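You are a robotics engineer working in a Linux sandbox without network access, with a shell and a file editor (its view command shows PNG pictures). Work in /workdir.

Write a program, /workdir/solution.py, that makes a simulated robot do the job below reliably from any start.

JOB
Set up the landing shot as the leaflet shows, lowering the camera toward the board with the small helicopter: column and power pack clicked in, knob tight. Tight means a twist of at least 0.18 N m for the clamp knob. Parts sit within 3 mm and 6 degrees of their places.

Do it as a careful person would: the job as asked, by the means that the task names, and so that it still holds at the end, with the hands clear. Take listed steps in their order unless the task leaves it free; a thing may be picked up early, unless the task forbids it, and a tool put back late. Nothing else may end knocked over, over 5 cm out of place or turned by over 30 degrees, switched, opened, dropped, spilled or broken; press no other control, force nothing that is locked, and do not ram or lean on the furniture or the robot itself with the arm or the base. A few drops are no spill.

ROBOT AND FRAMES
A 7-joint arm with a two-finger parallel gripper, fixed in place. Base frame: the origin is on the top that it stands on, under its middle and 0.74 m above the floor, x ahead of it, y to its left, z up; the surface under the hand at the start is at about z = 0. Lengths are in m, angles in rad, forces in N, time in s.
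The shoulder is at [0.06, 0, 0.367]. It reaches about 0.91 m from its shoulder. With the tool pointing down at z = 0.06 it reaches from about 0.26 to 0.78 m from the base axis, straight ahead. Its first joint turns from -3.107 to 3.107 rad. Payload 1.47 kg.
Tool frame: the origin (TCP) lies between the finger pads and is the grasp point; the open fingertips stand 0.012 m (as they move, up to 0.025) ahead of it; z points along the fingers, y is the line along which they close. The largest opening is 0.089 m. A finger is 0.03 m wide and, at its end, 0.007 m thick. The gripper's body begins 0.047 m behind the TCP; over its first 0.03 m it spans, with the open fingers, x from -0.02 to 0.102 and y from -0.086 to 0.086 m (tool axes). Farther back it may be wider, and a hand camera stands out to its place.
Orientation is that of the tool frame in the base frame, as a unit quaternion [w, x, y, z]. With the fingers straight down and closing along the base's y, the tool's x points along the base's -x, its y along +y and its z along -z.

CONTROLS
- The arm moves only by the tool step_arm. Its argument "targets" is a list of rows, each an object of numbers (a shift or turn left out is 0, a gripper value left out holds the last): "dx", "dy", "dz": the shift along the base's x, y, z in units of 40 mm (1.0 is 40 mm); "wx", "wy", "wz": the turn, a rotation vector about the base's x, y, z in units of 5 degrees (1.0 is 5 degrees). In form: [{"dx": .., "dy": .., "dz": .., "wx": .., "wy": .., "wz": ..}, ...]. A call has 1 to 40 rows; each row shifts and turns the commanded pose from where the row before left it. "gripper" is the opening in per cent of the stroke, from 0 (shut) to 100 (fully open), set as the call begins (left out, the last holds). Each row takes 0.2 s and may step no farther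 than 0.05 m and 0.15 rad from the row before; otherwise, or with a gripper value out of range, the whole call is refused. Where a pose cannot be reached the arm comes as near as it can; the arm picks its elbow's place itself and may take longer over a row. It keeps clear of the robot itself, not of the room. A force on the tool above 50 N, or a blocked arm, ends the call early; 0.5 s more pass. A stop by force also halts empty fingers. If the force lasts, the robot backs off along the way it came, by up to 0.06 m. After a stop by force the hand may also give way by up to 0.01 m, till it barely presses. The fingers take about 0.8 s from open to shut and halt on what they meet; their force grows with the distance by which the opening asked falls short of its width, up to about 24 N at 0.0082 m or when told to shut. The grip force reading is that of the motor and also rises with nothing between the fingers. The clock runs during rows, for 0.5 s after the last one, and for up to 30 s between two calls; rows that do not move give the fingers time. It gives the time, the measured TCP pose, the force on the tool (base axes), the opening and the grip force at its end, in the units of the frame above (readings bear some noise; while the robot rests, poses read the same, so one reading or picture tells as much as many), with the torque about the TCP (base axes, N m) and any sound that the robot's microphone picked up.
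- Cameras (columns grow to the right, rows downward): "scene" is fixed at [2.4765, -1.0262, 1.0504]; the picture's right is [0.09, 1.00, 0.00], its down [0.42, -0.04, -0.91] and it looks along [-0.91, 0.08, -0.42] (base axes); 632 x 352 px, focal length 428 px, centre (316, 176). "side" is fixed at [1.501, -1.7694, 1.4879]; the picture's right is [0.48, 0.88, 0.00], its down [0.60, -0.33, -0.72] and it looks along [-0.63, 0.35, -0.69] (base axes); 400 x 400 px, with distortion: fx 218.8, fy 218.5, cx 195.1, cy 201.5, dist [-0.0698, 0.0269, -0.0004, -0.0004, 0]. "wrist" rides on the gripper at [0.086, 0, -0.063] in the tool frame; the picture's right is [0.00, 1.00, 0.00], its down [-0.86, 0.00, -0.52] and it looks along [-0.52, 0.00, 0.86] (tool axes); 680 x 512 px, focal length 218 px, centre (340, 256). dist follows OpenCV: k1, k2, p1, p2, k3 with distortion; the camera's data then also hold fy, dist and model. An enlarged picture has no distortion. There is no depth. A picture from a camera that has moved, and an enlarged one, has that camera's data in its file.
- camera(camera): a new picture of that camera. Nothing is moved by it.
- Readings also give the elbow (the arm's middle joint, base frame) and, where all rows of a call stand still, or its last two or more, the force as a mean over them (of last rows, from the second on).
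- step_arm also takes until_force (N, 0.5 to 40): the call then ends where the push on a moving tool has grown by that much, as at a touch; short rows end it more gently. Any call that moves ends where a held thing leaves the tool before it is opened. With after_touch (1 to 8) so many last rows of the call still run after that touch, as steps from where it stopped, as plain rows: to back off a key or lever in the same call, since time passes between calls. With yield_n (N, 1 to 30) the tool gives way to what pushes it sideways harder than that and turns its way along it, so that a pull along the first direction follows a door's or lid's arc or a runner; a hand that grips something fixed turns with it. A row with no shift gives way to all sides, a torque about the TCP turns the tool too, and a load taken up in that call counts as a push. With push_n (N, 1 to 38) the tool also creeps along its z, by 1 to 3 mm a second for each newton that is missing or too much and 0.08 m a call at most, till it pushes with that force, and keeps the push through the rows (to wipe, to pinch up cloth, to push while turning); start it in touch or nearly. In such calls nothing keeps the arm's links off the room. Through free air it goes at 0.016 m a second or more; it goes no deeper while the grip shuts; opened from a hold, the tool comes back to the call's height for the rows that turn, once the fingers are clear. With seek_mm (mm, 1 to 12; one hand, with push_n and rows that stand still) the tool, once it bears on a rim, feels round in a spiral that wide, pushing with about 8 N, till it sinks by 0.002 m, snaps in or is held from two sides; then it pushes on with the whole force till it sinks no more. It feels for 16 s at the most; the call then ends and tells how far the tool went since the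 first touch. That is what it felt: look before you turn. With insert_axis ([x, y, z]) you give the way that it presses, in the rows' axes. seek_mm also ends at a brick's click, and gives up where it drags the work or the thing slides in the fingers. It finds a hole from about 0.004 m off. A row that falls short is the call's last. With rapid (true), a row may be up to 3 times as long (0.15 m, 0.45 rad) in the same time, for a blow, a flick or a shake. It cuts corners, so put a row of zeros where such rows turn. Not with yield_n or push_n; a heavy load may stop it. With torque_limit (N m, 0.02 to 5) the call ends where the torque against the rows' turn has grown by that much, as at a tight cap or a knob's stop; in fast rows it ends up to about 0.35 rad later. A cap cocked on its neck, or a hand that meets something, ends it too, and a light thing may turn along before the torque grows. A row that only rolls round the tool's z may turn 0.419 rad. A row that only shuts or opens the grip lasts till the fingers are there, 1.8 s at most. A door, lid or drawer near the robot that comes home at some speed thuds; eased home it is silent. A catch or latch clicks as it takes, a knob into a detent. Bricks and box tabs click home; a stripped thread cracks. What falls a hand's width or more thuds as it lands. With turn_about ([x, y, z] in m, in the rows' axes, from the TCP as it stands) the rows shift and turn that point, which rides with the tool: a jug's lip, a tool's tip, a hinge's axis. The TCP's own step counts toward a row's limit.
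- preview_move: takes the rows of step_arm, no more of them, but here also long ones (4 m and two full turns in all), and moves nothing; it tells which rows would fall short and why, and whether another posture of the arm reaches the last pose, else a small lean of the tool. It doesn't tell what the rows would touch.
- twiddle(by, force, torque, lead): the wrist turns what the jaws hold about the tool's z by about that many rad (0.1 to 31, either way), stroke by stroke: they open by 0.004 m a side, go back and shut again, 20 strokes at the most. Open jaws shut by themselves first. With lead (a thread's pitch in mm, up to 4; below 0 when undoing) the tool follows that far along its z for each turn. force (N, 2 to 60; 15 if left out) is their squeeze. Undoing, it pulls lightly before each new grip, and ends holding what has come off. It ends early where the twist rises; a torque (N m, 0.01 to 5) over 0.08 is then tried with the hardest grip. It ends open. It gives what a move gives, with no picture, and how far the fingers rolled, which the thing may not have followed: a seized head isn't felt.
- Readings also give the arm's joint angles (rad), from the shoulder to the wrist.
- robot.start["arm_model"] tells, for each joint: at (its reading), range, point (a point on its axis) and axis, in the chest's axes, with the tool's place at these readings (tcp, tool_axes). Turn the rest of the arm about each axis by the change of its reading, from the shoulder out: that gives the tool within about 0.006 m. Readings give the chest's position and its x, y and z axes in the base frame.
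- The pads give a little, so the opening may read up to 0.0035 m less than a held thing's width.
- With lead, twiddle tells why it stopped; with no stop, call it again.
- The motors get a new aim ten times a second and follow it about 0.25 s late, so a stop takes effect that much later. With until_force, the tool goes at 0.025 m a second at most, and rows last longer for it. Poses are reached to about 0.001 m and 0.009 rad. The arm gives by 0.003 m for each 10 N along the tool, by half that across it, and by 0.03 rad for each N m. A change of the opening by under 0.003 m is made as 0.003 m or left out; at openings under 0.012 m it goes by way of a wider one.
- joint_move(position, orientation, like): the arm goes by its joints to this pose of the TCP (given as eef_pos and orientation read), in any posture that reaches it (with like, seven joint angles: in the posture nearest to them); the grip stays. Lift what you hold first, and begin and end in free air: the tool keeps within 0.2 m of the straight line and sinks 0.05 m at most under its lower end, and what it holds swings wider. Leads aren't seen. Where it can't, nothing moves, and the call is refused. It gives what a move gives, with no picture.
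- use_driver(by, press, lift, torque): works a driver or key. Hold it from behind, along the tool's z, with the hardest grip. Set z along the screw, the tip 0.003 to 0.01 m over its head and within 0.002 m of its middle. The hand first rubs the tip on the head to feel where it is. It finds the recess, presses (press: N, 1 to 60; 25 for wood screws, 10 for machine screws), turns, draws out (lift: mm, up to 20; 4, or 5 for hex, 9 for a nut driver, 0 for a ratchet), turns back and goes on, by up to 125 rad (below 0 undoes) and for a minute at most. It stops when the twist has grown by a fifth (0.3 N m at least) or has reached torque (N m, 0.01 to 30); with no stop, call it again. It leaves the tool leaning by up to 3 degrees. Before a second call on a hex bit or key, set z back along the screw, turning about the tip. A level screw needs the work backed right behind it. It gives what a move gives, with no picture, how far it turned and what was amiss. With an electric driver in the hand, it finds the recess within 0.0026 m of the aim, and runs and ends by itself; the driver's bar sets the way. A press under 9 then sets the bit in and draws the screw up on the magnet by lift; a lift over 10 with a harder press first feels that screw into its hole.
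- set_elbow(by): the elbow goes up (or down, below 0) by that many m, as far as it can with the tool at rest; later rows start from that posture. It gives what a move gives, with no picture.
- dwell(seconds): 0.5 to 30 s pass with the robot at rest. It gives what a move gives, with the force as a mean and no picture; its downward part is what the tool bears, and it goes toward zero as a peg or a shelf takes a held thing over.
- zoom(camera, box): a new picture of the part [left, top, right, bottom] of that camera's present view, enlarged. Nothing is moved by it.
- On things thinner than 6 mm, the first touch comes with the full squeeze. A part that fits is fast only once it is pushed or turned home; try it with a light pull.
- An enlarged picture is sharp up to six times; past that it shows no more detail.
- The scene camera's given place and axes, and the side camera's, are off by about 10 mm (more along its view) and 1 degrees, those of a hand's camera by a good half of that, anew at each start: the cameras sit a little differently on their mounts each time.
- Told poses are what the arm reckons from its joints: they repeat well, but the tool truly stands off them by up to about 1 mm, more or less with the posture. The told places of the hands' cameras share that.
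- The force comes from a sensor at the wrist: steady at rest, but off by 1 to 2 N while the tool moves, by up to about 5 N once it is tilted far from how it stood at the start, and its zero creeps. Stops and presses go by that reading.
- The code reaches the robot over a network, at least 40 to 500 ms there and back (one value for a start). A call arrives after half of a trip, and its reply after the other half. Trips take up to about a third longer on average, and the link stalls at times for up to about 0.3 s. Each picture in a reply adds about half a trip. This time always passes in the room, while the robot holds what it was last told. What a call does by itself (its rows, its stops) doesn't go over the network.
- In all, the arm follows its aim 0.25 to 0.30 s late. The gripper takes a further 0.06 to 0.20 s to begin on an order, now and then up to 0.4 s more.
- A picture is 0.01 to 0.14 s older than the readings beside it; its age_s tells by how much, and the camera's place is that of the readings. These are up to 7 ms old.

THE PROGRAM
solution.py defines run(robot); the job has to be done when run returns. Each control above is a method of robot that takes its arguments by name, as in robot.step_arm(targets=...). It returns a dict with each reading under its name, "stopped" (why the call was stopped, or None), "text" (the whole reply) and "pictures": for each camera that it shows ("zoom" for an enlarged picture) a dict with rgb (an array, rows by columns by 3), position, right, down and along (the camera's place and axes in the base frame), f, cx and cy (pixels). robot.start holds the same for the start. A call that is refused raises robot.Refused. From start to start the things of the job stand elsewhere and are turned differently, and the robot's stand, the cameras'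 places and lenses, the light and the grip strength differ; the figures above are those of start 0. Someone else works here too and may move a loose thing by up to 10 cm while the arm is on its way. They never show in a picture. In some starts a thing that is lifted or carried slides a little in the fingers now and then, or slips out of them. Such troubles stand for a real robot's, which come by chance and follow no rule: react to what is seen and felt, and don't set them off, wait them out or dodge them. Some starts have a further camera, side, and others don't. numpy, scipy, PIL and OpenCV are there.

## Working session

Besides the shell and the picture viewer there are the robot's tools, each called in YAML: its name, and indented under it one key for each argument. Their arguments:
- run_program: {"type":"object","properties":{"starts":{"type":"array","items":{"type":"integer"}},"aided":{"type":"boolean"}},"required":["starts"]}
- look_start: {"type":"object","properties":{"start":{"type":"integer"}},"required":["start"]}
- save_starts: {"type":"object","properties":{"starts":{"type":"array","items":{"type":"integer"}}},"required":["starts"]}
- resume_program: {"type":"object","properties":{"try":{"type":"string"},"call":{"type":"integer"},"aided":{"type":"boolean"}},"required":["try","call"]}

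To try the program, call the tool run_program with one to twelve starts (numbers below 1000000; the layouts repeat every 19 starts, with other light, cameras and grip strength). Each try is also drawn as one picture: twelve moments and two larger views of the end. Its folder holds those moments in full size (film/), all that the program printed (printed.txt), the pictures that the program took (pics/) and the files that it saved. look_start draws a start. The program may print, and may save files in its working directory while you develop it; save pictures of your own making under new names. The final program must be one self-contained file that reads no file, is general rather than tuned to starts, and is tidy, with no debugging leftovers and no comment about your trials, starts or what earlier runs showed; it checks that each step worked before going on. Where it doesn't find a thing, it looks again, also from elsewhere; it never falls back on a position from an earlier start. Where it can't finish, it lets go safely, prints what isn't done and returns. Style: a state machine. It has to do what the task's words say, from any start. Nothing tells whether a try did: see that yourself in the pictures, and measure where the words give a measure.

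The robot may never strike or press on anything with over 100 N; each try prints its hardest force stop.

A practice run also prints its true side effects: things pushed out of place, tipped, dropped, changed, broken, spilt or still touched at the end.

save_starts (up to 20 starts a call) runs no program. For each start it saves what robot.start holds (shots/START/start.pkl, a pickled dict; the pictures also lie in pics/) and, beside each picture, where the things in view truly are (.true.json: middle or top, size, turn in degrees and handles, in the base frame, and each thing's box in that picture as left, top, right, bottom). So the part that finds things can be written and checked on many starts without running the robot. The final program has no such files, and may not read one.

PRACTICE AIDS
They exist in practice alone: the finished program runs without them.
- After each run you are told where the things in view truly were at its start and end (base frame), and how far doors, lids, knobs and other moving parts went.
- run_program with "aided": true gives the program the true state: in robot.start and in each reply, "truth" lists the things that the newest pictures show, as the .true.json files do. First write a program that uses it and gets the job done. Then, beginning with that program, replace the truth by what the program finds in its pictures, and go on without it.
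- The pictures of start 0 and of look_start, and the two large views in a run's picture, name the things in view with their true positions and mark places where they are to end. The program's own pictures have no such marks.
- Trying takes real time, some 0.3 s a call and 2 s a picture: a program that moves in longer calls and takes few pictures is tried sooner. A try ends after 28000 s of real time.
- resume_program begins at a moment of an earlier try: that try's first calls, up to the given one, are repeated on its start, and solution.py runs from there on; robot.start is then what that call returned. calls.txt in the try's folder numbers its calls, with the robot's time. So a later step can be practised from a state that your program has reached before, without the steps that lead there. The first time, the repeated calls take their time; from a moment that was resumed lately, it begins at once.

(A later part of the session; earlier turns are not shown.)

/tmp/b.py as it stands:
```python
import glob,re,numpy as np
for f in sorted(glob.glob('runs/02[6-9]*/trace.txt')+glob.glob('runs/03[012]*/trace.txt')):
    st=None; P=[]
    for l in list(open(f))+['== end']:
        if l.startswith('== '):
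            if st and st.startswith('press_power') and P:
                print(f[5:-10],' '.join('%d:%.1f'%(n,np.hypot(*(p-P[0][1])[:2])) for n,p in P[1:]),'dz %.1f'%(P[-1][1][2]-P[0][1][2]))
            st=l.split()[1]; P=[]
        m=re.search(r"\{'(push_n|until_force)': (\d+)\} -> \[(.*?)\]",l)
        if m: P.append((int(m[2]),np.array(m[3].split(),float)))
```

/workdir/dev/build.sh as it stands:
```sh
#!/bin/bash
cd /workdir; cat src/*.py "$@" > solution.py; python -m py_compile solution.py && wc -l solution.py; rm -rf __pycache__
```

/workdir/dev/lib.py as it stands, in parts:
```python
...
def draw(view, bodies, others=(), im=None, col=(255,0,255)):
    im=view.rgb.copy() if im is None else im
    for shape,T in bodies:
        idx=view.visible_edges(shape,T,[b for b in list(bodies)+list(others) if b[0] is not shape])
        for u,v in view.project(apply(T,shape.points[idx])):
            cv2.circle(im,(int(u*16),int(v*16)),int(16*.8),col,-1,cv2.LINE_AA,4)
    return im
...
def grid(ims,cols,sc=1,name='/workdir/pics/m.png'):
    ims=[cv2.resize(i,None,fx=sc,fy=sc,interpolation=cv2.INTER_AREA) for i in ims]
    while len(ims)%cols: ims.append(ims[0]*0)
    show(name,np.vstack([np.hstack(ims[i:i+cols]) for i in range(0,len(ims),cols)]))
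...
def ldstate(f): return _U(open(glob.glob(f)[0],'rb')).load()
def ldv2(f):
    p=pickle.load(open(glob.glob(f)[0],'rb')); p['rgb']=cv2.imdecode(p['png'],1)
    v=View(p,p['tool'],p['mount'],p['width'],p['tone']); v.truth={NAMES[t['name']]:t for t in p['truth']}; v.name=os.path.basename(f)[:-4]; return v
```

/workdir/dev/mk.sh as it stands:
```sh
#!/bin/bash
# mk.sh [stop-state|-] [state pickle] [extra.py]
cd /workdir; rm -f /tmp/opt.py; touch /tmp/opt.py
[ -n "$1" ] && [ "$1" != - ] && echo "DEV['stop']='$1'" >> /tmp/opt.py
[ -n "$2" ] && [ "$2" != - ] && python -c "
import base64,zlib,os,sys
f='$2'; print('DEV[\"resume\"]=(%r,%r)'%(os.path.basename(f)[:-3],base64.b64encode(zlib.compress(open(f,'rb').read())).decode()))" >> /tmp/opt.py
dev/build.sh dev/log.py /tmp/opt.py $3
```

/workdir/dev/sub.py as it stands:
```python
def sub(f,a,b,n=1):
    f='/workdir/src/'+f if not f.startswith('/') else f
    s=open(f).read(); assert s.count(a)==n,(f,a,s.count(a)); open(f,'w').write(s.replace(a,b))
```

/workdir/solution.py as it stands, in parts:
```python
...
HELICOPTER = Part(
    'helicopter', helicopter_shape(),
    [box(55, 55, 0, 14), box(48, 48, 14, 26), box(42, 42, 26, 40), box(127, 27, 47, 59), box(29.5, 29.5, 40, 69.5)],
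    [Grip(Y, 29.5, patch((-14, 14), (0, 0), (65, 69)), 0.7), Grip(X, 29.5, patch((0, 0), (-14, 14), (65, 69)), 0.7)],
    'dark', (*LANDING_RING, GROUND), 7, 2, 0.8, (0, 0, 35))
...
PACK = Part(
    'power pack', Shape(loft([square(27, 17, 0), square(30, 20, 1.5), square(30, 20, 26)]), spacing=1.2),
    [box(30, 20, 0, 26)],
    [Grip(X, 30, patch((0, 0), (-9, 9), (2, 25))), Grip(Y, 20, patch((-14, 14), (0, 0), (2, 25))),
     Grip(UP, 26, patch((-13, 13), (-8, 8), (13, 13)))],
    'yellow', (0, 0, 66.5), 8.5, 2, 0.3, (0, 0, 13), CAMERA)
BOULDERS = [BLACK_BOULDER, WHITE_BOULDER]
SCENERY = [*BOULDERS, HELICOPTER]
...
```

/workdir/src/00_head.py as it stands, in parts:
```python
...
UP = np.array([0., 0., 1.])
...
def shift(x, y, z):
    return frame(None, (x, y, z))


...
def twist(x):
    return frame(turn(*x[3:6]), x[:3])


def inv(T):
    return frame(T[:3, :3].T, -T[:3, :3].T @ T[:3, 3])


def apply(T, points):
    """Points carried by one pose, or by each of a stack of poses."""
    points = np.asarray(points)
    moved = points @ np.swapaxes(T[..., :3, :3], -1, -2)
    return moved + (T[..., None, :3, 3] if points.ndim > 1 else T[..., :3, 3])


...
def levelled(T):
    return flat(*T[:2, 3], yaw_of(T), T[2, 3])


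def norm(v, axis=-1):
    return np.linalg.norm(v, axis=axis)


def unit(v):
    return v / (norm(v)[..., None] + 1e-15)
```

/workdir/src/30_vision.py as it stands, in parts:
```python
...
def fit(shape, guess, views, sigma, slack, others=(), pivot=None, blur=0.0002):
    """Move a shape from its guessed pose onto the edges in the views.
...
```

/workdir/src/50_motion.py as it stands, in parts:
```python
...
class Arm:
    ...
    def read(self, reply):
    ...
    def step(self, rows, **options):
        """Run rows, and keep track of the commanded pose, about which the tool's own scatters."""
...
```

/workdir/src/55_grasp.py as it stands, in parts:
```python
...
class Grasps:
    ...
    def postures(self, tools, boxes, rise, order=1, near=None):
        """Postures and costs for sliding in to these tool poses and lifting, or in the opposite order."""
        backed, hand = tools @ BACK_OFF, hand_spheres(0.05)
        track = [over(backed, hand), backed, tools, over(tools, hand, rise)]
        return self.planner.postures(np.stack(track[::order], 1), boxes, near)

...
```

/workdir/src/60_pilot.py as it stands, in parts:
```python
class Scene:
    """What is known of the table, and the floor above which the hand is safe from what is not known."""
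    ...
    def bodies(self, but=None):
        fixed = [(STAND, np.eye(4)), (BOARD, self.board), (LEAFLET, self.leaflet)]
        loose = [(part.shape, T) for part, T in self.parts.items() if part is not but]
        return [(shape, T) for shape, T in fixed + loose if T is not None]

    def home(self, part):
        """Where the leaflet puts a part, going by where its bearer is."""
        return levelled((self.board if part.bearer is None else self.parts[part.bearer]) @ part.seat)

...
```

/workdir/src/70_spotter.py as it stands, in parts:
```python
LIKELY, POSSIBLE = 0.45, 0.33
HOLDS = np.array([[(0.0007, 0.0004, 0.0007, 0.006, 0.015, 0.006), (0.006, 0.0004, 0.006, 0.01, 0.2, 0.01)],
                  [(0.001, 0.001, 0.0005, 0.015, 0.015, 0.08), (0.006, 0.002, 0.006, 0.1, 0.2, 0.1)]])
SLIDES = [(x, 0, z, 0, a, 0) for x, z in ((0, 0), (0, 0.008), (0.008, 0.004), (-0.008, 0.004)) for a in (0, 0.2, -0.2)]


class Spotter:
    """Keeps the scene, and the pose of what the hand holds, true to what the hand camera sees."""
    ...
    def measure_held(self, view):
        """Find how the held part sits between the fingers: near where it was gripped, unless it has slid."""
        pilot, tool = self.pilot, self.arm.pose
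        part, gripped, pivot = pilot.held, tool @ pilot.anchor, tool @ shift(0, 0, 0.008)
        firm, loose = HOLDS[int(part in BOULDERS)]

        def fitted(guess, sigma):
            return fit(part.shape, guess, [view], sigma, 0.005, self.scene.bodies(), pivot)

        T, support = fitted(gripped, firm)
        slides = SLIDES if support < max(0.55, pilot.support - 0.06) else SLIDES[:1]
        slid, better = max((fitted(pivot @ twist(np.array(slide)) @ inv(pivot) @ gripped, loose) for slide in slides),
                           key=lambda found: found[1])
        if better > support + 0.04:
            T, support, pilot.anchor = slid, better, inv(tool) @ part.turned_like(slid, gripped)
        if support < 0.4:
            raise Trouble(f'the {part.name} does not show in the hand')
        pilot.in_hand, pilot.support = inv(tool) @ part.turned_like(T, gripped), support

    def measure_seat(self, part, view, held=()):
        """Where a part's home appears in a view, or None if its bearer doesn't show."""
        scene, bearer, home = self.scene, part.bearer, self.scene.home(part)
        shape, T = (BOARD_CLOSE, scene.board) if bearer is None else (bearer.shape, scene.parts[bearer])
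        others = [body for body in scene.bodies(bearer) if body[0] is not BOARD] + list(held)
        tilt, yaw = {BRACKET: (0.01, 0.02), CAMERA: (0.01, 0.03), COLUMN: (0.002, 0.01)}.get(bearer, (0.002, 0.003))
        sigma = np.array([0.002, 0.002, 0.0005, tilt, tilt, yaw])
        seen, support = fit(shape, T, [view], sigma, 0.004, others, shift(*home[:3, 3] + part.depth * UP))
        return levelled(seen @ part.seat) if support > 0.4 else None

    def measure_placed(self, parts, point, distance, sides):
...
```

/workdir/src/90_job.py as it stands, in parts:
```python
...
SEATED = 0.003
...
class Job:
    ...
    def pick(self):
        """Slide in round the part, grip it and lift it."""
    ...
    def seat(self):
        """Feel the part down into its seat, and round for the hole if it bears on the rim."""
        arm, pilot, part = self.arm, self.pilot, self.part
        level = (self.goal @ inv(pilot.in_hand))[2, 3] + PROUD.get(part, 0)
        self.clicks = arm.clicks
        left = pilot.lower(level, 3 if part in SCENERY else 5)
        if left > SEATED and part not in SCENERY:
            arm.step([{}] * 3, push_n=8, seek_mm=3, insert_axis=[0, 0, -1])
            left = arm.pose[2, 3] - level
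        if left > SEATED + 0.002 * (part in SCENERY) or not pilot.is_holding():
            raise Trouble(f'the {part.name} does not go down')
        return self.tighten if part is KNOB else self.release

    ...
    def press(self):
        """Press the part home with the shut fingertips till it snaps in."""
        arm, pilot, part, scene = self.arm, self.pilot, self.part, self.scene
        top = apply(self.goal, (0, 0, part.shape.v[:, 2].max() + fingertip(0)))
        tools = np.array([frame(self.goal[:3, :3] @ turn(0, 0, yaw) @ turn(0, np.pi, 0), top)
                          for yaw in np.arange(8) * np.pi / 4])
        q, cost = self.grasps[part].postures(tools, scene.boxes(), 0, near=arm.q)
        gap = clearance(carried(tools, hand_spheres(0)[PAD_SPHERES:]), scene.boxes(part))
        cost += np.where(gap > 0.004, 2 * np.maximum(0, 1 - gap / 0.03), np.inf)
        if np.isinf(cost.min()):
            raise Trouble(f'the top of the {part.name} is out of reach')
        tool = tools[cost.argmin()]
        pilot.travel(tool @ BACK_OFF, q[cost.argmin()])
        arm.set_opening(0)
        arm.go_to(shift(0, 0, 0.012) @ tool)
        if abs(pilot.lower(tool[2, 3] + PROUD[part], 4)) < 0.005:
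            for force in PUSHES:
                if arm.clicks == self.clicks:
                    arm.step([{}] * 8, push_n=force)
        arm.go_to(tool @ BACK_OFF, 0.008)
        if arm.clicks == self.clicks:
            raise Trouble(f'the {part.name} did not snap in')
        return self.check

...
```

```bash
cd /workdir; d=runs/032_start101; grep -n "TROUBLE" $d/trace.txt; awk '/== pick_heli/{f=1} f{print} /== seat_heli/{if(f) exit}' $d/trace.txt | cut -c1-200 | head -50; echo; d=runs/032_start104; grep -B12 -A3 "TROUBLE" $d/trace.txt | cut -c1-200 | head -40
```

```text
156:  TROUBLE the helicopter does not show in the hand
== pick_helicopter t 212.0 call 118 cpu 77
   #119 step_arm 1 [-2.1  0.3  0.2]  -> [205.5 186.5 132.7] F [ 0.1  0.1 -0.1] T [-10.  20.   0.] w 51.2 
  locate v049_pick_helicopter helicopter 0.88 err [-0.  -0.6  0.1] 179.7
   #122 step_arm 1 [0.1 0.  0.2]  -> [205.6 186.4 132.7] F [ 0.1 -0.2 -0.4] T [ 40.  30. -20.] w 51.2 
   #123 step_arm 11 [-12.8   6.3 -53. ] {'until_force': 5} -> [192.4 193.4  80. ] F [ 0.1 -0.1 -0.2] T [ 10.  30. -10.] w 51.2 
   #124 step_arm 1 [0 0 0] {'gripper': 0.0} -> [192.4 193.4  80.2] F [ 0.1 -0.1 -0. ] T [  0.  60. -20.] w 29.9 
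   #125 step_arm 8 [ 0.  0. 87.]  -> [193.  193.  167.7] F [ 0.3 -0.3 -0.4] T [ 40.  60. -20.] w 29.9 
== carry_helicopter t 222.0 call 125 cpu 77
  held v050_carry_helicopter sup 0.18 0.35 13 change [0. 0. 0.] [0. 0. 0.] err [-7.4 -0.  -0.4] 
  TROUBLE the helicopter does not show in the hand
== recover_helicopter t 222.0 call 126 cpu 78
   #127 step_arm 3 [0 0 0]  -> [192.9 193.1 167.4] F [ 0.3 -0.2 -0.7] T [ 50.  70. -10.] w 29.9 
   #128 step_arm 2 [ 0.  0. 12.]  -> [192.7 193.  179.4] F [ 0.2  0.1 -1. ] T [ 10.  50. -10.] w 29.9 
== carry_helicopter t 224.9 call 128 cpu 78
  held v051_carry_helicopter sup 0.36 0.59 13 change [16.6 -1.2  2. ] [ -1.4 -14.2   0.4] err [ 0.4 -0.4  0.3] 
   #130 swing [389.5 332.6 192.6] [0.65, 0.19, -0.1, 2.35, -1.96, -0.21, -1.78] off 0.1
   REFUSED it found no way there; nothing moved {'position': [0.5749746979431138, 0.266780377048503, 0.21804460476077836], 'orientation': [0.32909698297694373, 0.18761670238467934, 0.923285896252359, 
   #131 swing [497.7 321.8 211.5] [0.53, 0.25, -0.01, 2.24, -1.71, 0.05, -1.35] off 0.0
   #132 swing [574.6 266.9 218.1] [0.51, 0.3, -0.03, 2.15, -1.36, 0.3, -1.0] off 0.02
   #133 swing [475.8 164.8 169.4] [0.34, 0.52, -0.01, 1.79, 0.09, 1.32, 0.3] off 0.01
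   #134 swing [475.8 165.2 165.3] [0.3, 0.53, 0.03, 1.79, 0.07, 1.32, 0.32] off 0.06
== align_helicopter t 233.6 call 134 cpu 79
  held v052_align_helicopter sup 0.3 0.62 13 change [-0.5 -5.2 -4.3] [-3.6  0.9  0.2] err [ 0.4 -0.5  0.8] -179.8
  seat v052_align_helicopter sup 0.82 change [ 0.2  0.5 -0.3] 0.0
   #136 step_arm 7 [ -0.5   0.5 -49.7]  -> [475.3 165.1 116.2] F [ 0.2  0.  -0.9] T [-10.  60. -10.] w 29.9 
  held v053_align_helicopter sup 0.65 0.65 2 change [ 0.  -0.1  0. ] [-0.3 -0.  -0.2] err [ 0.6 -0.6  0.6] 179.7
  seat v053_align_helicopter sup 0.84 change [ 0.2 -0.   0.1] -0.0
   #138 step_arm 1 [-0.  -0.8  0.3]  -> [475.3 165.2 116.4] F [ 0.4 -0.2 -0.8] T [ 20.  80. -10.] w 29.9 
== seat_helicopter t 237.6 call 138 cpu 80

== pick_column t 194.2 call 121 cpu 58
   #122 step_arm 3 [ -1.6   0.9 -45.2]  -> [383.9 382.5  66.3] F [ 0.  -0.6  0. ] T [50. 20. 50.] w 43.5 
  locate v052_pick_column column 0.88 err [-1.2  0.2  0.2] tilt 94/94
   #125 step_arm 1 [ 0.  -0.1  0.1]  -> [383.9 382.3  66.3] F [ 0.  -0.6  0.1] T [60. 20. 60.] w 43.5 
   #126 step_arm 11 [ 32.6 -26.1 -35.8] {'until_force': 5} -> [416.9 355.6  29.9] F [ 0.  -0.5 -0.1] T [30. 20. 40.] w 43.5 
   #127 step_arm 1 [0 0 0] {'gripper': 0.0} -> [416.9 355.7  30. ] F [ 0.  -0.5  0.2] T [100. 140.  10.] w 22.0 
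   #128 step_arm 8 [ 0.   0.  86.5]  -> [416.4 355.7 116.1] F [-0.4 -0.9 -2.9] T [110.  30. 100.] w 22.0 
== carry_column t 205.4 call 128 cpu 59
  held v053_carry_column sup 0.83 0.83 2 change [-0.2 -0.5  0.4] [-0.1 -0.1 -0.3] err [-0.8  0.   0.6] 
   #130 swing [218.8 423.6 204.1] [0.99, 0.39, 0.29, 1.88, -0.18, 1.26, 2.03] off 0.01
   #131 swing [392.7 350.9 206.9] [0.42, 0.26, 0.19, 2.14, 0.69, 0.9, 1.47] off 0.03
   #131 joint_move 0 [0 0 0]  -> [392.7 350.9 206.9] F [-0.1 -0.1  0.1] T [ 10.   0. -30.] w 0.0 heard: thud | stopped: the held thing left the tool; the commanded pose is now the measured one
  TROUBLE the arm was stopped: the held thing left the tool; the commanded pose is now the measured one
== recover_column t 210.4 call 131 cpu 60
   #132 step_arm 3 [0 0 0]  -> [392.8 350.9 206.9] F [-0.2 -0.3 -0. ] T [ 30.  20. -20.] w 0.0 
== survey_column t 211.7 call 132 cpu 60
--
   #208 step_arm 7 [ 0.1 -0.1 55. ]  -> [564.2  42.  244.6] F [-0.3 -0.1 -0.3] T [ 20. -30.   0.] w 52.4 
== check_bracket t 377.8 call 208 cpu 88
   #209 swing [565.   41.9 280.7] [0.04, 0.17, 0.04, 1.98, -0.01, 1.0, -2.27] off 0.0
   #210 swing [558.1 161.3 278.6] [0.53, 0.45, 0.0, 1.63, -0.51, 1.42, -2.44] off 0.0
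  seat v073_check_bracket sup 0.59 change [ 0.6  1.5 -0.3] 0.1
   #212 swing [558.1 160.5 359.3] [0.53, 0.39, 0.01, 1.49, -0.51, 1.6, -2.52] off 0.01
   #213 swing [525.1 -43.8 259.9] [-0.44, 0.36, -0.02, 1.93, 0.8, 1.43, -2.39] off 0.03
   #214 swing [525.8 -43.5 224.6] [-0.43, 0.42, -0.02, 1.94, 0.81, 1.37, -2.44] off 0.02
  seat v074_check_bracket sup 0.64 change [ 0.5 -1.4 -0.3] 0.2
  placed bracket 0.71 off [ 0.3 -0.7  1.3] [-2.6 -2.4 -0.1] err [-0.7 -0.7  1.7] -0.3 tilt 3
== choose_bracket t 385.6 call 215 cpu 89
== approach_knob t 385.6 call 215 cpu 111
  TROUBLE the knob is out of reach
== recover_knob t 385.6 call 215 cpu 111
   #216 step_arm 3 [0 0 0]  -> [525.8 -43.6 224.9] F [-0.2 -0.3 -0.3] T [ 70. -20. -40.] w 52.4 
== survey_knob t 409.8 call 216 cpu 111
```

```bash
cd /workdir; cat src/55_grasp.py; sed -i 's/press_power/press_col/' /tmp/b.py; python /tmp/b.py | awk '{print $(NF-3), $(NF-2)}' | tr '\n' ';'
```

```text
# ------------------------------------------------------------------ grasps
BACK_OFF = shift(0, 0, -0.055)
CARRY_HEIGHT = 0.085
LEAST_SLACK = 0.008


def over(tools, spheres, rise=0., height=CARRY_HEIGHT):
    """The tool poses lifted by rise, and further till what rides on them is at this height."""
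    lifted = np.array(tools)
    lifted[..., 2, 3] += np.maximum(rise, height - lowest(lifted, spheres))
    return lifted


def widest_opening(tool, width, boxes):
    """The roomiest opening round a part of this width with which the hand slides clear of the boxes."""
    for slack in (0.022, 0.016, 0.012):
        opening = min(width + slack, STROKE)
        if hand_gaps(tool[None], width, slack, boxes)[0] > 0.0025 and lowest(tool, hand_spheres(opening)) > 0.001:
            return opening
    return width + LEAST_SLACK


def hand_gaps(tools, width, slack, boxes):
    """How clear of the boxes the hand stays as it slides in to these poses with some slack, and shuts."""
    gap = clearance(carried(tools, hand_spheres(width)), boxes)
    for back in (0, 0.012, 0.03, 0.055):
        live = gap > 0
        spheres = carried(tools[live] @ shift(0, 0, -back), hand_spheres(min(width + slack, STROKE)))
        gap[live] = np.minimum(gap[live], clearance(spheres, boxes))
    return gap


class Grasps:
    """The ways to hold one part, as tool poses in its frame. A family shares a grip and an attitude."""

    def __init__(self, part, planner):
        self.part, self.planner, self.margin = part, planner, 0.0015
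        self.shunned, self.used = [], []
        families = [family for grip in part.grips for family in self.families(grip) if len(family[0])]
        self.poses, self.widths, self.cost, self.depth, self.aside = map(np.concatenate, zip(*families))
        self.family = np.repeat(np.arange(len(families)), [len(family[0]) for family in families])
        self.aside += 2.5 * np.maximum(0, 0.5 - unit(apply(self.poses, CAMERA_IN_TOOL[:3, 3]))[:, 2])
        if part is KNOB:
            self.aside[(self.poses[:, 2, 2] > -0.999) | (norm(self.poses[:, :2, 3]) > 1e-4)] = np.inf

    def families(self, grip):
        part, centre, tip = self.part, grip.points.mean((0, 1)), fingertip(grip.width)
        down = -UP if abs(grip.axis[2]) < 0.99 else np.array([1., 0, 0])
        z = unit(down - (down @ grip.axis) * grip.axis)
        upright = np.column_stack([np.cross(grip.axis, z), grip.axis, z])
        grid = np.array(list(itertools.product(np.arange(-12, 13) * 0.005, [0], np.arange(-24, 33) * 0.002)))
        flips = (0, np.pi) if part.folds == 1 or abs(grip.axis[2]) > 0.99 else (0,)
        hand = hand_spheres(grip.width)[PAD_SPHERES:]
        if part not in BOULDERS:
            hand = np.vstack([hand, hand_spheres(grip.width + 0.005)[:PAD_SPHERES]])
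        for lean, flip in itertools.product(np.arange(24) * np.pi / 12, flips):
            R = upright @ turn(0, lean, 0) @ turn(0, 0, flip)
            spots = (grip.points - centre) @ R
            low, high = spots.min((0, 1)) - (0.015, 0, 0), spots.max((0, 1)) + (0.015, 0, 0.033)
            ends = grid[((grid > low) & (grid < high))[:, ::2].all(1)]
            aside, behind = (ends[:, None, None, k] - spots[..., k] for k in (0, 2))
            inside = np.minimum(0.015 - np.abs(aside), np.minimum(behind, 0.033 - behind)).min(2)
            held = np.clip(1 + (inside - grip.margin) / 0.003, 0, 1)
            cover = held.sum(1)
            good = np.nonzero((cover >= grip.share * cover.max()) & (held.max(1) == 1))[0]
            contact = held[good] @ spots.mean(1) / cover[good, None]
            lever = norm((contact - (part.balance - centre) @ R)[:, ::2])
            cost = (0.8 * (1 - cover[good] / cover.max()) + part.weight * lever / 0.06
                    + 20 * np.abs(contact[:, 0] - ends[good, 0]) + 10 * np.abs(ends[good, 2] - contact[:, 2] - 0.012))
            poses = np.tile(frame(R), (len(good), 1, 1))
            poses[:, :3, 3] = centre + (ends[good] - (0, 0, tip)) @ R.T
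            rows = [np.nonzero(ends[good, 2] == depth)[0] for depth in np.unique(ends[good, 2])]
            order = np.unique([row[k] for row in rows for k in (0, cost[row].argmin(), len(row) // 2, -1)])
            order = order[clearance(carried(poses[order], hand), part.boxes) > 0.002]
            off_axis = norm((centre + contact[order] @ R.T)[:, :2]) * (part.bearer is not None)
            makeshift = inside[good[order]].max(1) < grip.firm
            yield (poses[order], np.full(len(order), grip.width), cost[order] + 1.5 * makeshift,
                   ends[good[order], 2], np.where(makeshift, np.inf, 25 * off_axis))

    def only(self, pose, width):
        """The one grasp that the hand has."""
        hold = copy.copy(self)
        hold.poses, hold.widths, hold.margin, hold.shunned = pose[None], np.array([width]), 0., []
        hold.cost, hold.depth, hold.aside, hold.family = np.zeros((4, 1), int)
        return hold

    def over_table(self, poses):
        """Tool poses (grasp, pose) for the part at these poses, and their costs with only the table in the way."""
        tools = poses @ self.poses[:, None]
        lean = np.arccos(np.clip(-tools[..., 2, 2], -1, 1))
        cost = np.where(lean < 1.62, 0.7 * lean ** 2 + 2 * np.abs(tools[..., 2, 1]), np.inf)
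        for width in np.unique(self.widths):
            rows = self.widths == width
            height = np.minimum(*(lowest(tools[rows], hand_spheres(width + slack)) for slack in (0, 0.02)))
            cost[rows] += np.where(height > 0.8 * self.margin, np.maximum(0, 0.5 - height / 0.006), np.inf)
        return tools, cost

    def rate(self, poses, boxes, rise, wanted=True):
        """The cost of each wanted grasp (rows) with the part at each pose (columns); infinite where the hand
        or the arm can't slide in, shut and lift the part by rise."""
        tools, cost = self.over_table(poses)
        cost[~np.broadcast_to(wanted, len(cost))] = np.inf
        for width in np.unique(self.widths):
            i, j = np.nonzero(np.isfinite(cost) & (self.widths == width)[:, None])
            gap = hand_gaps(tools[i, j], width, LEAST_SLACK, boxes)
            cost[i, j] += np.where(gap > self.margin, 1.5 * np.maximum(0, 1 - gap / 0.009) ** 2, np.inf)
        i, j = np.nonzero(np.isfinite(cost))
        if len(i):
            group = np.unique(self.family[i] * len(poses) + j, return_inverse=True)[1]
            order = np.lexsort((self.depth[i], group))
            first = np.searchsorted(group[order], np.arange(group.max() + 1))
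            shallow, deep = order[first], order[np.r_[first[1:], len(order)] - 1]
            strain = self.postures(tools[i[deep], j[deep]], boxes, rise)[1][group]
            shallow = shallow[np.isinf(strain[shallow])]
            if len(shallow):
                strain[shallow] = self.postures(tools[i[shallow], j[shallow]], boxes, rise)[1]
            cost[i, j] += strain
            for T in self.shunned:
                like = (np.abs(tools[i, j, :3, :3] - T[:3, :3]).max((1, 2)) < 0.3)
                cost[i, j] += 1.5 * (like & (norm(tools[i, j, :3, 3] - T[:3, 3]) < 0.06))
        return cost

    def postures(self, tools, boxes, rise, order=1, near=None):
        """Postures and costs for sliding in to these tool poses and lifting, or in the opposite order."""
        backed, hand = tools @ BACK_OFF, hand_spheres(0.05)
        track = [over(backed, hand), backed, tools, over(tools, hand, rise)]
        return self.planner.postures(np.stack(track[::order], 1), boxes, near)

    def ways_down(self):
        """Poses in which to let go of the part on the table, from each of which it settles in one of its stances;
        for each that stance's index, and for each grasp (rows) and pose (columns) the best twin and its cost."""
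        part, poses, settles, twins, costs = self.part, [], [], [], []
        for k, stance in enumerate(part.stances):
            for way, tilt in [(0, 0), *itertools.product(np.arange(8) * np.pi / 4, (0.3, 0.55))]:
                axis = turn(0, 0, way)[:, 0]
                if not tilt or part.rights_itself(turn(*(tilt + 0.1) * axis) @ stance[:3, :3], stance):
                    poses.append(part.set_on_table(turn(*tilt * axis) @ stance[:3, :3]))
                    cost = self.over_table(poses[-1] @ part.twins)[1]
                    settles.append(k)
                    twins.append(cost.argmin(1))
                    costs.append(cost.min(1) + 5 * tilt)
        return poses, np.array(settles), np.transpose(twins), np.transpose(costs)

    def least_cost(self, scene):
        """The cost of the easiest grasp of the part where it lies."""
        part = self.part
        return (self.rate(scene.parts[part] @ part.twins, scene.boxes(part), 0.06).min(1) + self.cost).min()

    def plan(self, scene, early=False, regrasp=1.6):
        """The best grasp of the part, as its index and the part's twin that it is for, and the pose on the
        table at which to set the part down, if it is taken early or can't well be taken straight home."""
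        part, then = self.part, scene.at_turn_of(self.part) if early else scene
        here, boxes = scene.parts[part], scene.boxes(part)
        pick = self.rate(here @ part.twins, boxes, 0.06)
        finish = self.rate(then.home(part) @ part.twins, then.boxes(part), part.depth + 0.03).min(1) + self.aside
        _, settles, _, down = self.ways_down
        settled, after = np.searchsorted(settles, settles), self.cost + finish
        risk = 0.6 * (settles > 0) + 0.1 * settles
        for way in self.used:
            risk += 0.4 * (np.arange(len(settles)) == way) + 0.6 * (settles == settles[way]) * (settles > 0)
        for _ in range(3):
            by_table = regrasp + down + risk + (down + after[:, None]).min(0)[settled]
            after = self.cost + np.minimum(finish, by_table.min(1))
        onward = self.cost[:, None] + np.column_stack([by_table, finish + (np.inf if early else 0)])
        spots, in_the_way = scene.free_spots(part, here[:3, 3]), boxes + then.boxes(part) * early
        for attempt in itertools.count():
            total = pick.min(1)[:, None] + onward
            best, way = np.unravel_index(total.argmin(), total.shape)
            twin, family = pick[best].argmin(), np.nonzero(self.family == self.family[best])[0]
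            if np.isinf(total[best, way]):
                raise Trouble(f'no way to grasp the {part.name}')
            tools = here @ part.twins[twin] @ self.poses[family]
            tools[:, :2, 3] += 0.004 * unit(tools[:, :2, 3])
            pick[family[np.isinf(self.postures(tools, boxes, 0.06)[1])], twin] = np.inf
            if np.isfinite(pick[best, twin]):
                if way == len(settles):
                    return best, part.twins[twin], None
                stage = self.stage(best, way, settled[way], after, in_the_way, spots)
                if stage is not None:
                    self.used.append(way)
                    return best, part.twins[twin], stage
                onward[family if attempt < 20 else slice(None), way] = np.inf

    def stage(self, grasp, way, settled, after, boxes, spots):
        """Where the part is best let go from a grasp in one of the ways down, to be taken anew once it has settled."""
        (rests, _, twin_for, down), twins, best = self.ways_down, self.part.twins, (np.inf, None)
        useful = down[:, settled] + after < (down[:, settled] + after).min() + 0.7
        for rank, spot in enumerate(spots):
            places = np.array([flat(*spot[:2], yaw) for yaw in np.arange(12) * np.pi / 6])
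            poses = places @ rests[way] @ twins[twin_for[grasp, way]]
            put = self.rate(poses, boxes, 0.06, np.arange(len(after)) == grasp)[grasp]
            take = [self.rate(places @ rests[settled] @ twins[k], boxes, 0.06, useful & (twin_for[:, settled] == k))
                    for k in np.unique(twin_for[useful, settled])]
            body = clearance(carried(poses, self.part.spheres), boxes)
            cost = put + (np.min(take, 0) + after[:, None]).min(0) + 0.2 * rank
            cost += np.where(body > 0.012, -10 * body, np.inf)
            if cost.min() < best[0]:
                best = (cost.min(), poses[cost.argmin()])
        return best[1]
20:2.5 23:1.9;20:2.1 23:1.4;20:2.2 23:1.8;17:2.2 20:2.1;17:2.2 20:1.3;20:2.2 23:1.1;17:2.1 20:1.0;20:2.3 23:1.2;17:2.8 20:2.3;17:3.3 20:2.6;20:2.3 23:2.4;20:2.6 23:2.6;20:2.8 23:3.0;17:2.1 20:0.4;17:2.6 20:2.7;20:2.1 23:2.2;17:2.4 20:2.7;20:1.9 23:0.6;17:2.8 20:2.5;20:2.7 23:2.1;20:2.3 23:1.3;20:2.8 23:2.2;20:2.8 23:3.2;20:2.6 23:2.7;20:2.9 23:2.1;17:1.9 20:0.9;17:2.4 20:1.6;17:2.4 20:1.6;17:2.7 20:2.3;
```

```bash
cd /workdir; cat dev/sub.py; cat > /tmp/e.py <<'E'
exec(open('/workdir/dev/sub.py').read())
sub('70_spotter.py',"""        seen, support = fit(shape, T, [view], sigma, 0.004, others, shift(*home[:3, 3] + part.depth * UP))
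        return levelled(seen @ part.seat) if support > 0.4 else None
""","""        mouth = shift(*home[:3, 3] + part.depth * UP)
        seen, support = fit(shape, T, [view], sigma, 0.004, others, mouth)
        for nudge in NUDGES if 0 < support < 0.6 else ():
            other, better = fit(shape, T @ nudge, [view], sigma, 0.002, others, mouth)
            if better > support + 0.06:
                seen, support = other, better
        return levelled(seen @ part.seat) if support > 0.48 else None
""")
sub('70_spotter.py',"""SLIDES = [(x, 0, z, 0, a, 0) for x, z in ((0, 0), (0, 0.008), (0.008, 0.004), (-0.008, 0.004)) for a in (0, 0.2, -0.2)]
""","""SLIDES = [(x, 0, z, 0, angle, 0) for x, z in ((0, 0), (0, 0.008), (0.008, 0.004), (-0.008, 0.004))
          for angle in (0, 0.15, -0.15, 0.3, -0.3)]
NUDGES = [shift(0.002 * x, 0.002 * y, 0) for x, y in ((1, 0), (0, 1), (-1, 0), (0, -1))]
""")
sub('90_job.py',"""        if left > SEATED and part not in SCENERY:
""","""        if part is PACK or left > SEATED and part not in SCENERY:
""")
sub('90_job.py',"""                if arm.clicks == self.clicks:
                    arm.step([{}] * 8, push_n=force)
""","""                if arm.clicks == self.clicks and norm((arm.pose - tool)[:2, 3]) < 0.0055:
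                    arm.step([{}] * 8, push_n=force)
""")
sub('55_grasp.py',"""            tools[:, :2, 3] += 0.004 * unit(tools[:, :2, 3])
            pick[family[np.isinf(self.postures(tools, boxes, 0.06)[1])], twin] = np.inf
""","""            for farther in (0, 0.004):
                tools[:, :2, 3] += farther * unit(tools[:, :2, 3])
                pick[family[np.isinf(self.postures(tools, boxes, 0.06)[1])], twin] = np.inf
""")
E
python /tmp/e.py; cat > /tmp/c.py <<'E'
exec(open('/workdir/dev/lib.py').read())
d='runs/032_start101/'
s=ldstate(d+'s125_*'); view=ldv2(d+'v050_*pkl')
class P: pass
p=P(); vars(p).update(s['pilot']); p.arm=P(); p.arm.pose=view.tool; p.scene=Scene(); vars(p.scene).update(s['scene'])
sp=Spotter(p); t=time.time()
try: sp.measure_held(view)
except Trouble as e: print(e)
T=view.tool@p.in_hand
print(p.support,time.time()-t,apply(T,HELICOPTER.shape.middle)-view.truth[HELICOPTER]['centre'],view.truth[HELICOPTER]['tilt'],np.degrees(np.arccos(T[2,2])))
grid([draw(view,[(HELICOPTER.shape,T)])],1)
E
python /tmp/c.py
```

```text
def sub(f,a,b,n=1):
    f='/workdir/src/'+f if not f.startswith('/') else f
    s=open(f).read(); assert s.count(a)==n,(f,a,s.count(a)); open(f,'w').write(s.replace(a,b))
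the helicopter does not show in the hand
0.0 0.5128746032714844 [-0.0074 -0.     -0.0004] 15 0.08508193045227061
```

View /workdir/pics/m.png

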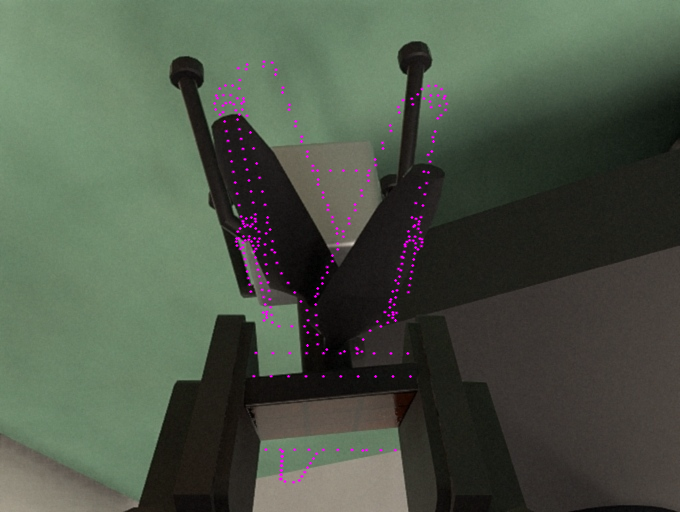

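```bash
cd /workdir; cat >> /tmp/c.py <<'E'
tool=view.tool; gripped=tool@p.anchor; pivot=tool@shift(0,0,.008); loose=HOLDS[0,1]; res=[]
for x in(-.008,-.004,0,.004,.008):
  for z in (-.004,0,.004,.008):
    for a in np.arange(-.4,.41,.05):
        T,s=fit(HELICOPTER.shape,pivot@twist(np.array([x,0,z,0,a,0]))@inv(pivot)@gripped,[view],loose,.005,p.scene.bodies(),pivot)
        D=inv(pivot)@T@inv(gripped)@pivot
        res.append((round(s,2),x,z,round(a,2),(1000*D[:3,3]).round(1),Rot.from_matrix(D[:3,:3]).as_rotvec().round(3),T))
res.sort(key=lambda r:-r[0])
for r in res[:25]: print(*r[:6])
grid([draw(view,[(HELICOPTER.shape,res[0][6])])],1)
E
python /tmp/c.py
```

```text
the helicopter does not show in the hand
0.0 0.49180030822753906 [-0.0074 -0.     -0.0004] 15 0.08508193045227061
0.58 -0.004 0 -0.0 [-0.6  0.5  1.5] [ 0.062  0.001 -0.018]
0.58 0.004 -0.004 -0.05 [-0.6  0.5  1.5] [ 0.062  0.001 -0.018]
0.58 0.004 -0.004 0.05 [-0.6  0.5  1.5] [ 0.061  0.001 -0.018]
0.58 0.008 -0.004 -0.1 [0.  0.4 0.9] [ 0.057 -0.01  -0.02 ]
0.57 -0.004 0.004 0.05 [-0.6  0.5  1.5] [ 0.062  0.002 -0.018]
0.57 0 -0.004 -0.0 [-0.2  0.5  1.2] [ 0.06  -0.005 -0.02 ]
0.57 0 0 -0.05 [-0.6  0.5  1.5] [ 0.062  0.001 -0.018]
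0.57 0 0.004 0.15 [-0.7  0.5  1.6] [ 0.061  0.002 -0.017]
0.57 0.004 -0.004 -0.0 [-0.6  0.5  1.5] [ 0.061  0.001 -0.018]
0.57 0.004 0 0.05 [-0.6  0.5  1.5] [ 0.061  0.002 -0.017]
0.57 0.008 -0.004 -0.05 [0.1 0.4 0.9] [ 0.057 -0.009 -0.02 ]
0.56 -0.008 0.008 -0.0 [-0.7  0.5  1.6] [ 0.062  0.002 -0.018]
0.56 -0.004 0.008 -0.0 [-0.7  0.5  1.6] [ 0.062  0.002 -0.017]
0.56 -0.004 0.008 0.1 [-0.6  0.5  1.5] [ 0.061  0.002 -0.017]
0.56 0 -0.004 -0.05 [-0.2  0.5  1.1] [ 0.059 -0.006 -0.02 ]
0.56 0 0 0.1 [-0.1  0.4  1. ] [ 0.058 -0.008 -0.019]
0.56 0.004 -0.004 -0.1 [-0.2  0.5  1.2] [ 0.059 -0.006 -0.019]
0.56 0.004 0 -0.0 [-0.2  0.4  1.2] [ 0.059 -0.005 -0.018]
0.55 -0.004 0.004 -0.0 [-0.2  0.4  1.2] [ 0.059 -0.005 -0.019]
0.55 0 0 -0.1 [-0.3  0.5  1.2] [ 0.061 -0.003 -0.019]
0.55 0 0 -0.0 [-0.5  0.5  1.5] [ 0.06   0.    -0.018]
0.55 0 0 0.05 [-0.3  0.4  1.3] [ 0.059 -0.004 -0.019]
0.55 0 0.004 -0.1 [0.  0.4 1. ] [ 0.057 -0.009 -0.02 ]
0.55 0 0.004 -0.05 [-0.6  0.5  1.5] [ 0.061  0.001 -0.018]
0.55 0.004 0 -0.1 [-0.   0.4  1. ] [ 0.057 -0.008 -0.02 ]
```

View /workdir/pics/m.png

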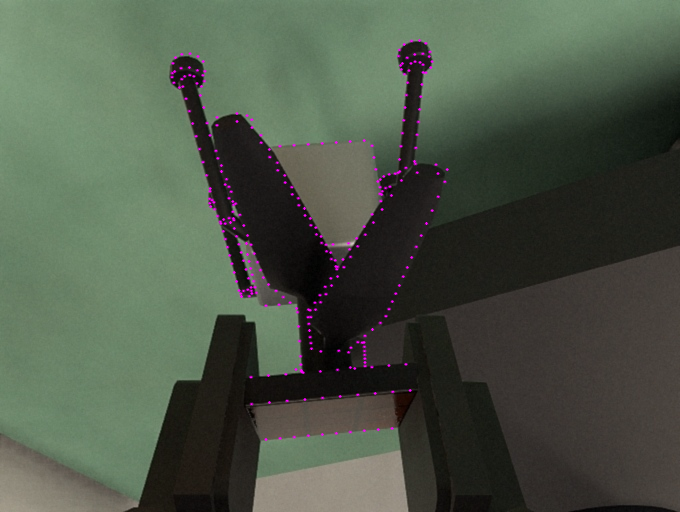

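```bash
cd /workdir; cat > /tmp/e.py <<'E'
exec(open('/workdir/dev/sub.py').read())
sub('70_spotter.py',"""HOLDS = np.array([[(0.0007, 0.0004, 0.0007, 0.006, 0.015, 0.006), (0.006, 0.0004, 0.006, 0.01, 0.2, 0.01)],
                  [(0.001, 0.001, 0.0005, 0.015, 0.015, 0.08), (0.006, 0.002, 0.006, 0.1, 0.2, 0.1)]])
""","""# How far a held part may stray, in the tool's axes: with its faces flat on the pads, or held by points and edges
FLAT_HOLD, POINT_HOLD = (0.0007, 0.0004, 0.0007, 0.006, 0.015, 0.006), (0.001, 0.001, 0.0005, 0.015, 0.015, 0.08)
FLAT_SLIDE, POINT_SLIDE = (0.006, 0.0004, 0.006, 0.01, 0.2, 0.01), (0.006, 0.002, 0.006, 0.1, 0.2, 0.1)
""")
sub('70_spotter.py',"""        firm, loose = HOLDS[int(part in BOULDERS)]
""","""        firm, loose = POINT_HOLD if part in BOULDERS else FLAT_HOLD, POINT_SLIDE if part in SCENERY else FLAT_SLIDE
""")
E
python /tmp/e.py; sed -i '/^tool=view.tool/,$d' /tmp/c.py; python /tmp/c.py; dev/mk.sh; (python dev/t5.py > /tmp/t5.txt 2>&1 &) ; cat dev/t5.py | head -30
```

```text
0.5935493889189858 0.5720059871673584 [ 0.0009 -0.0006  0.0009] 15 13.788897403681176
2069 solution.py
exec(open('/workdir/dev/lib.py').read())
LAY=pickle.load(open('/workdir/dev/layouts.pkl','rb'))
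pl=Planner(start_of(0)); GR={p:Grasps(p,pl) for p in PARTS}
lean=lambda T:round(np.degrees(np.arccos(np.clip(-T[2,2],-1,1))))
def scene_of(s):
    sc=Scene(); sc.board=LAY[s]['board']; sc.leaflet=LAY[s]['leaflet']; sc.parts={NAMES[n]:T for n,T in LAY[s]['parts'].items()}
    loc=apply(inv(sc.board),sc.spots); sc.is_table=(loc[:,1]>-.42)&(loc[:,1]<.33)&(np.abs(loc[:,0])<.55); return sc
def chain(sc,p,early=False):
    out=''
    for k in range(6):
        here=sc.parts[p]
        try: i,tw,stage=GR[p].plan(sc,early)
        except Trouble: return out+' FAIL'
        G=GR[p].poses[i]
        out+=' %d>%d'%(lean(here@tw@G),lean((sc.home(p) if stage is None else stage)@G))
        if stage is None: return out
        sc.parts[p]=stage; out+='*'
        if early: return out+str(stage[:2,3].round(2))
    return out+' LOOP'
if sys.argv[0].endswith('t5.py'):
  for s in [int(a) for a in sys.argv[1:]] or range(19):
    [g.used.clear() for g in GR.values()]; sc=scene_of(s); out='%2d'%s; t=time.time()
    for n,p in enumerate(PARTS):
        if p is COLUMN:
            for l in PARTS[4:]:
                if l in sc.parts and GR[l].least_cost(sc.at_turn_of(l))>GR[l].least_cost(sc)+1: out+=' EARLY '+l.name[:3]+chain(sc,l,True)+'|'
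        if p in sc.parts: out+=' '+p.name[:3]+chain(sc,p)+'|'
        sc.parts[p]=sc.home(p)
    print(out,round(time.time()-t),flush=True)
```

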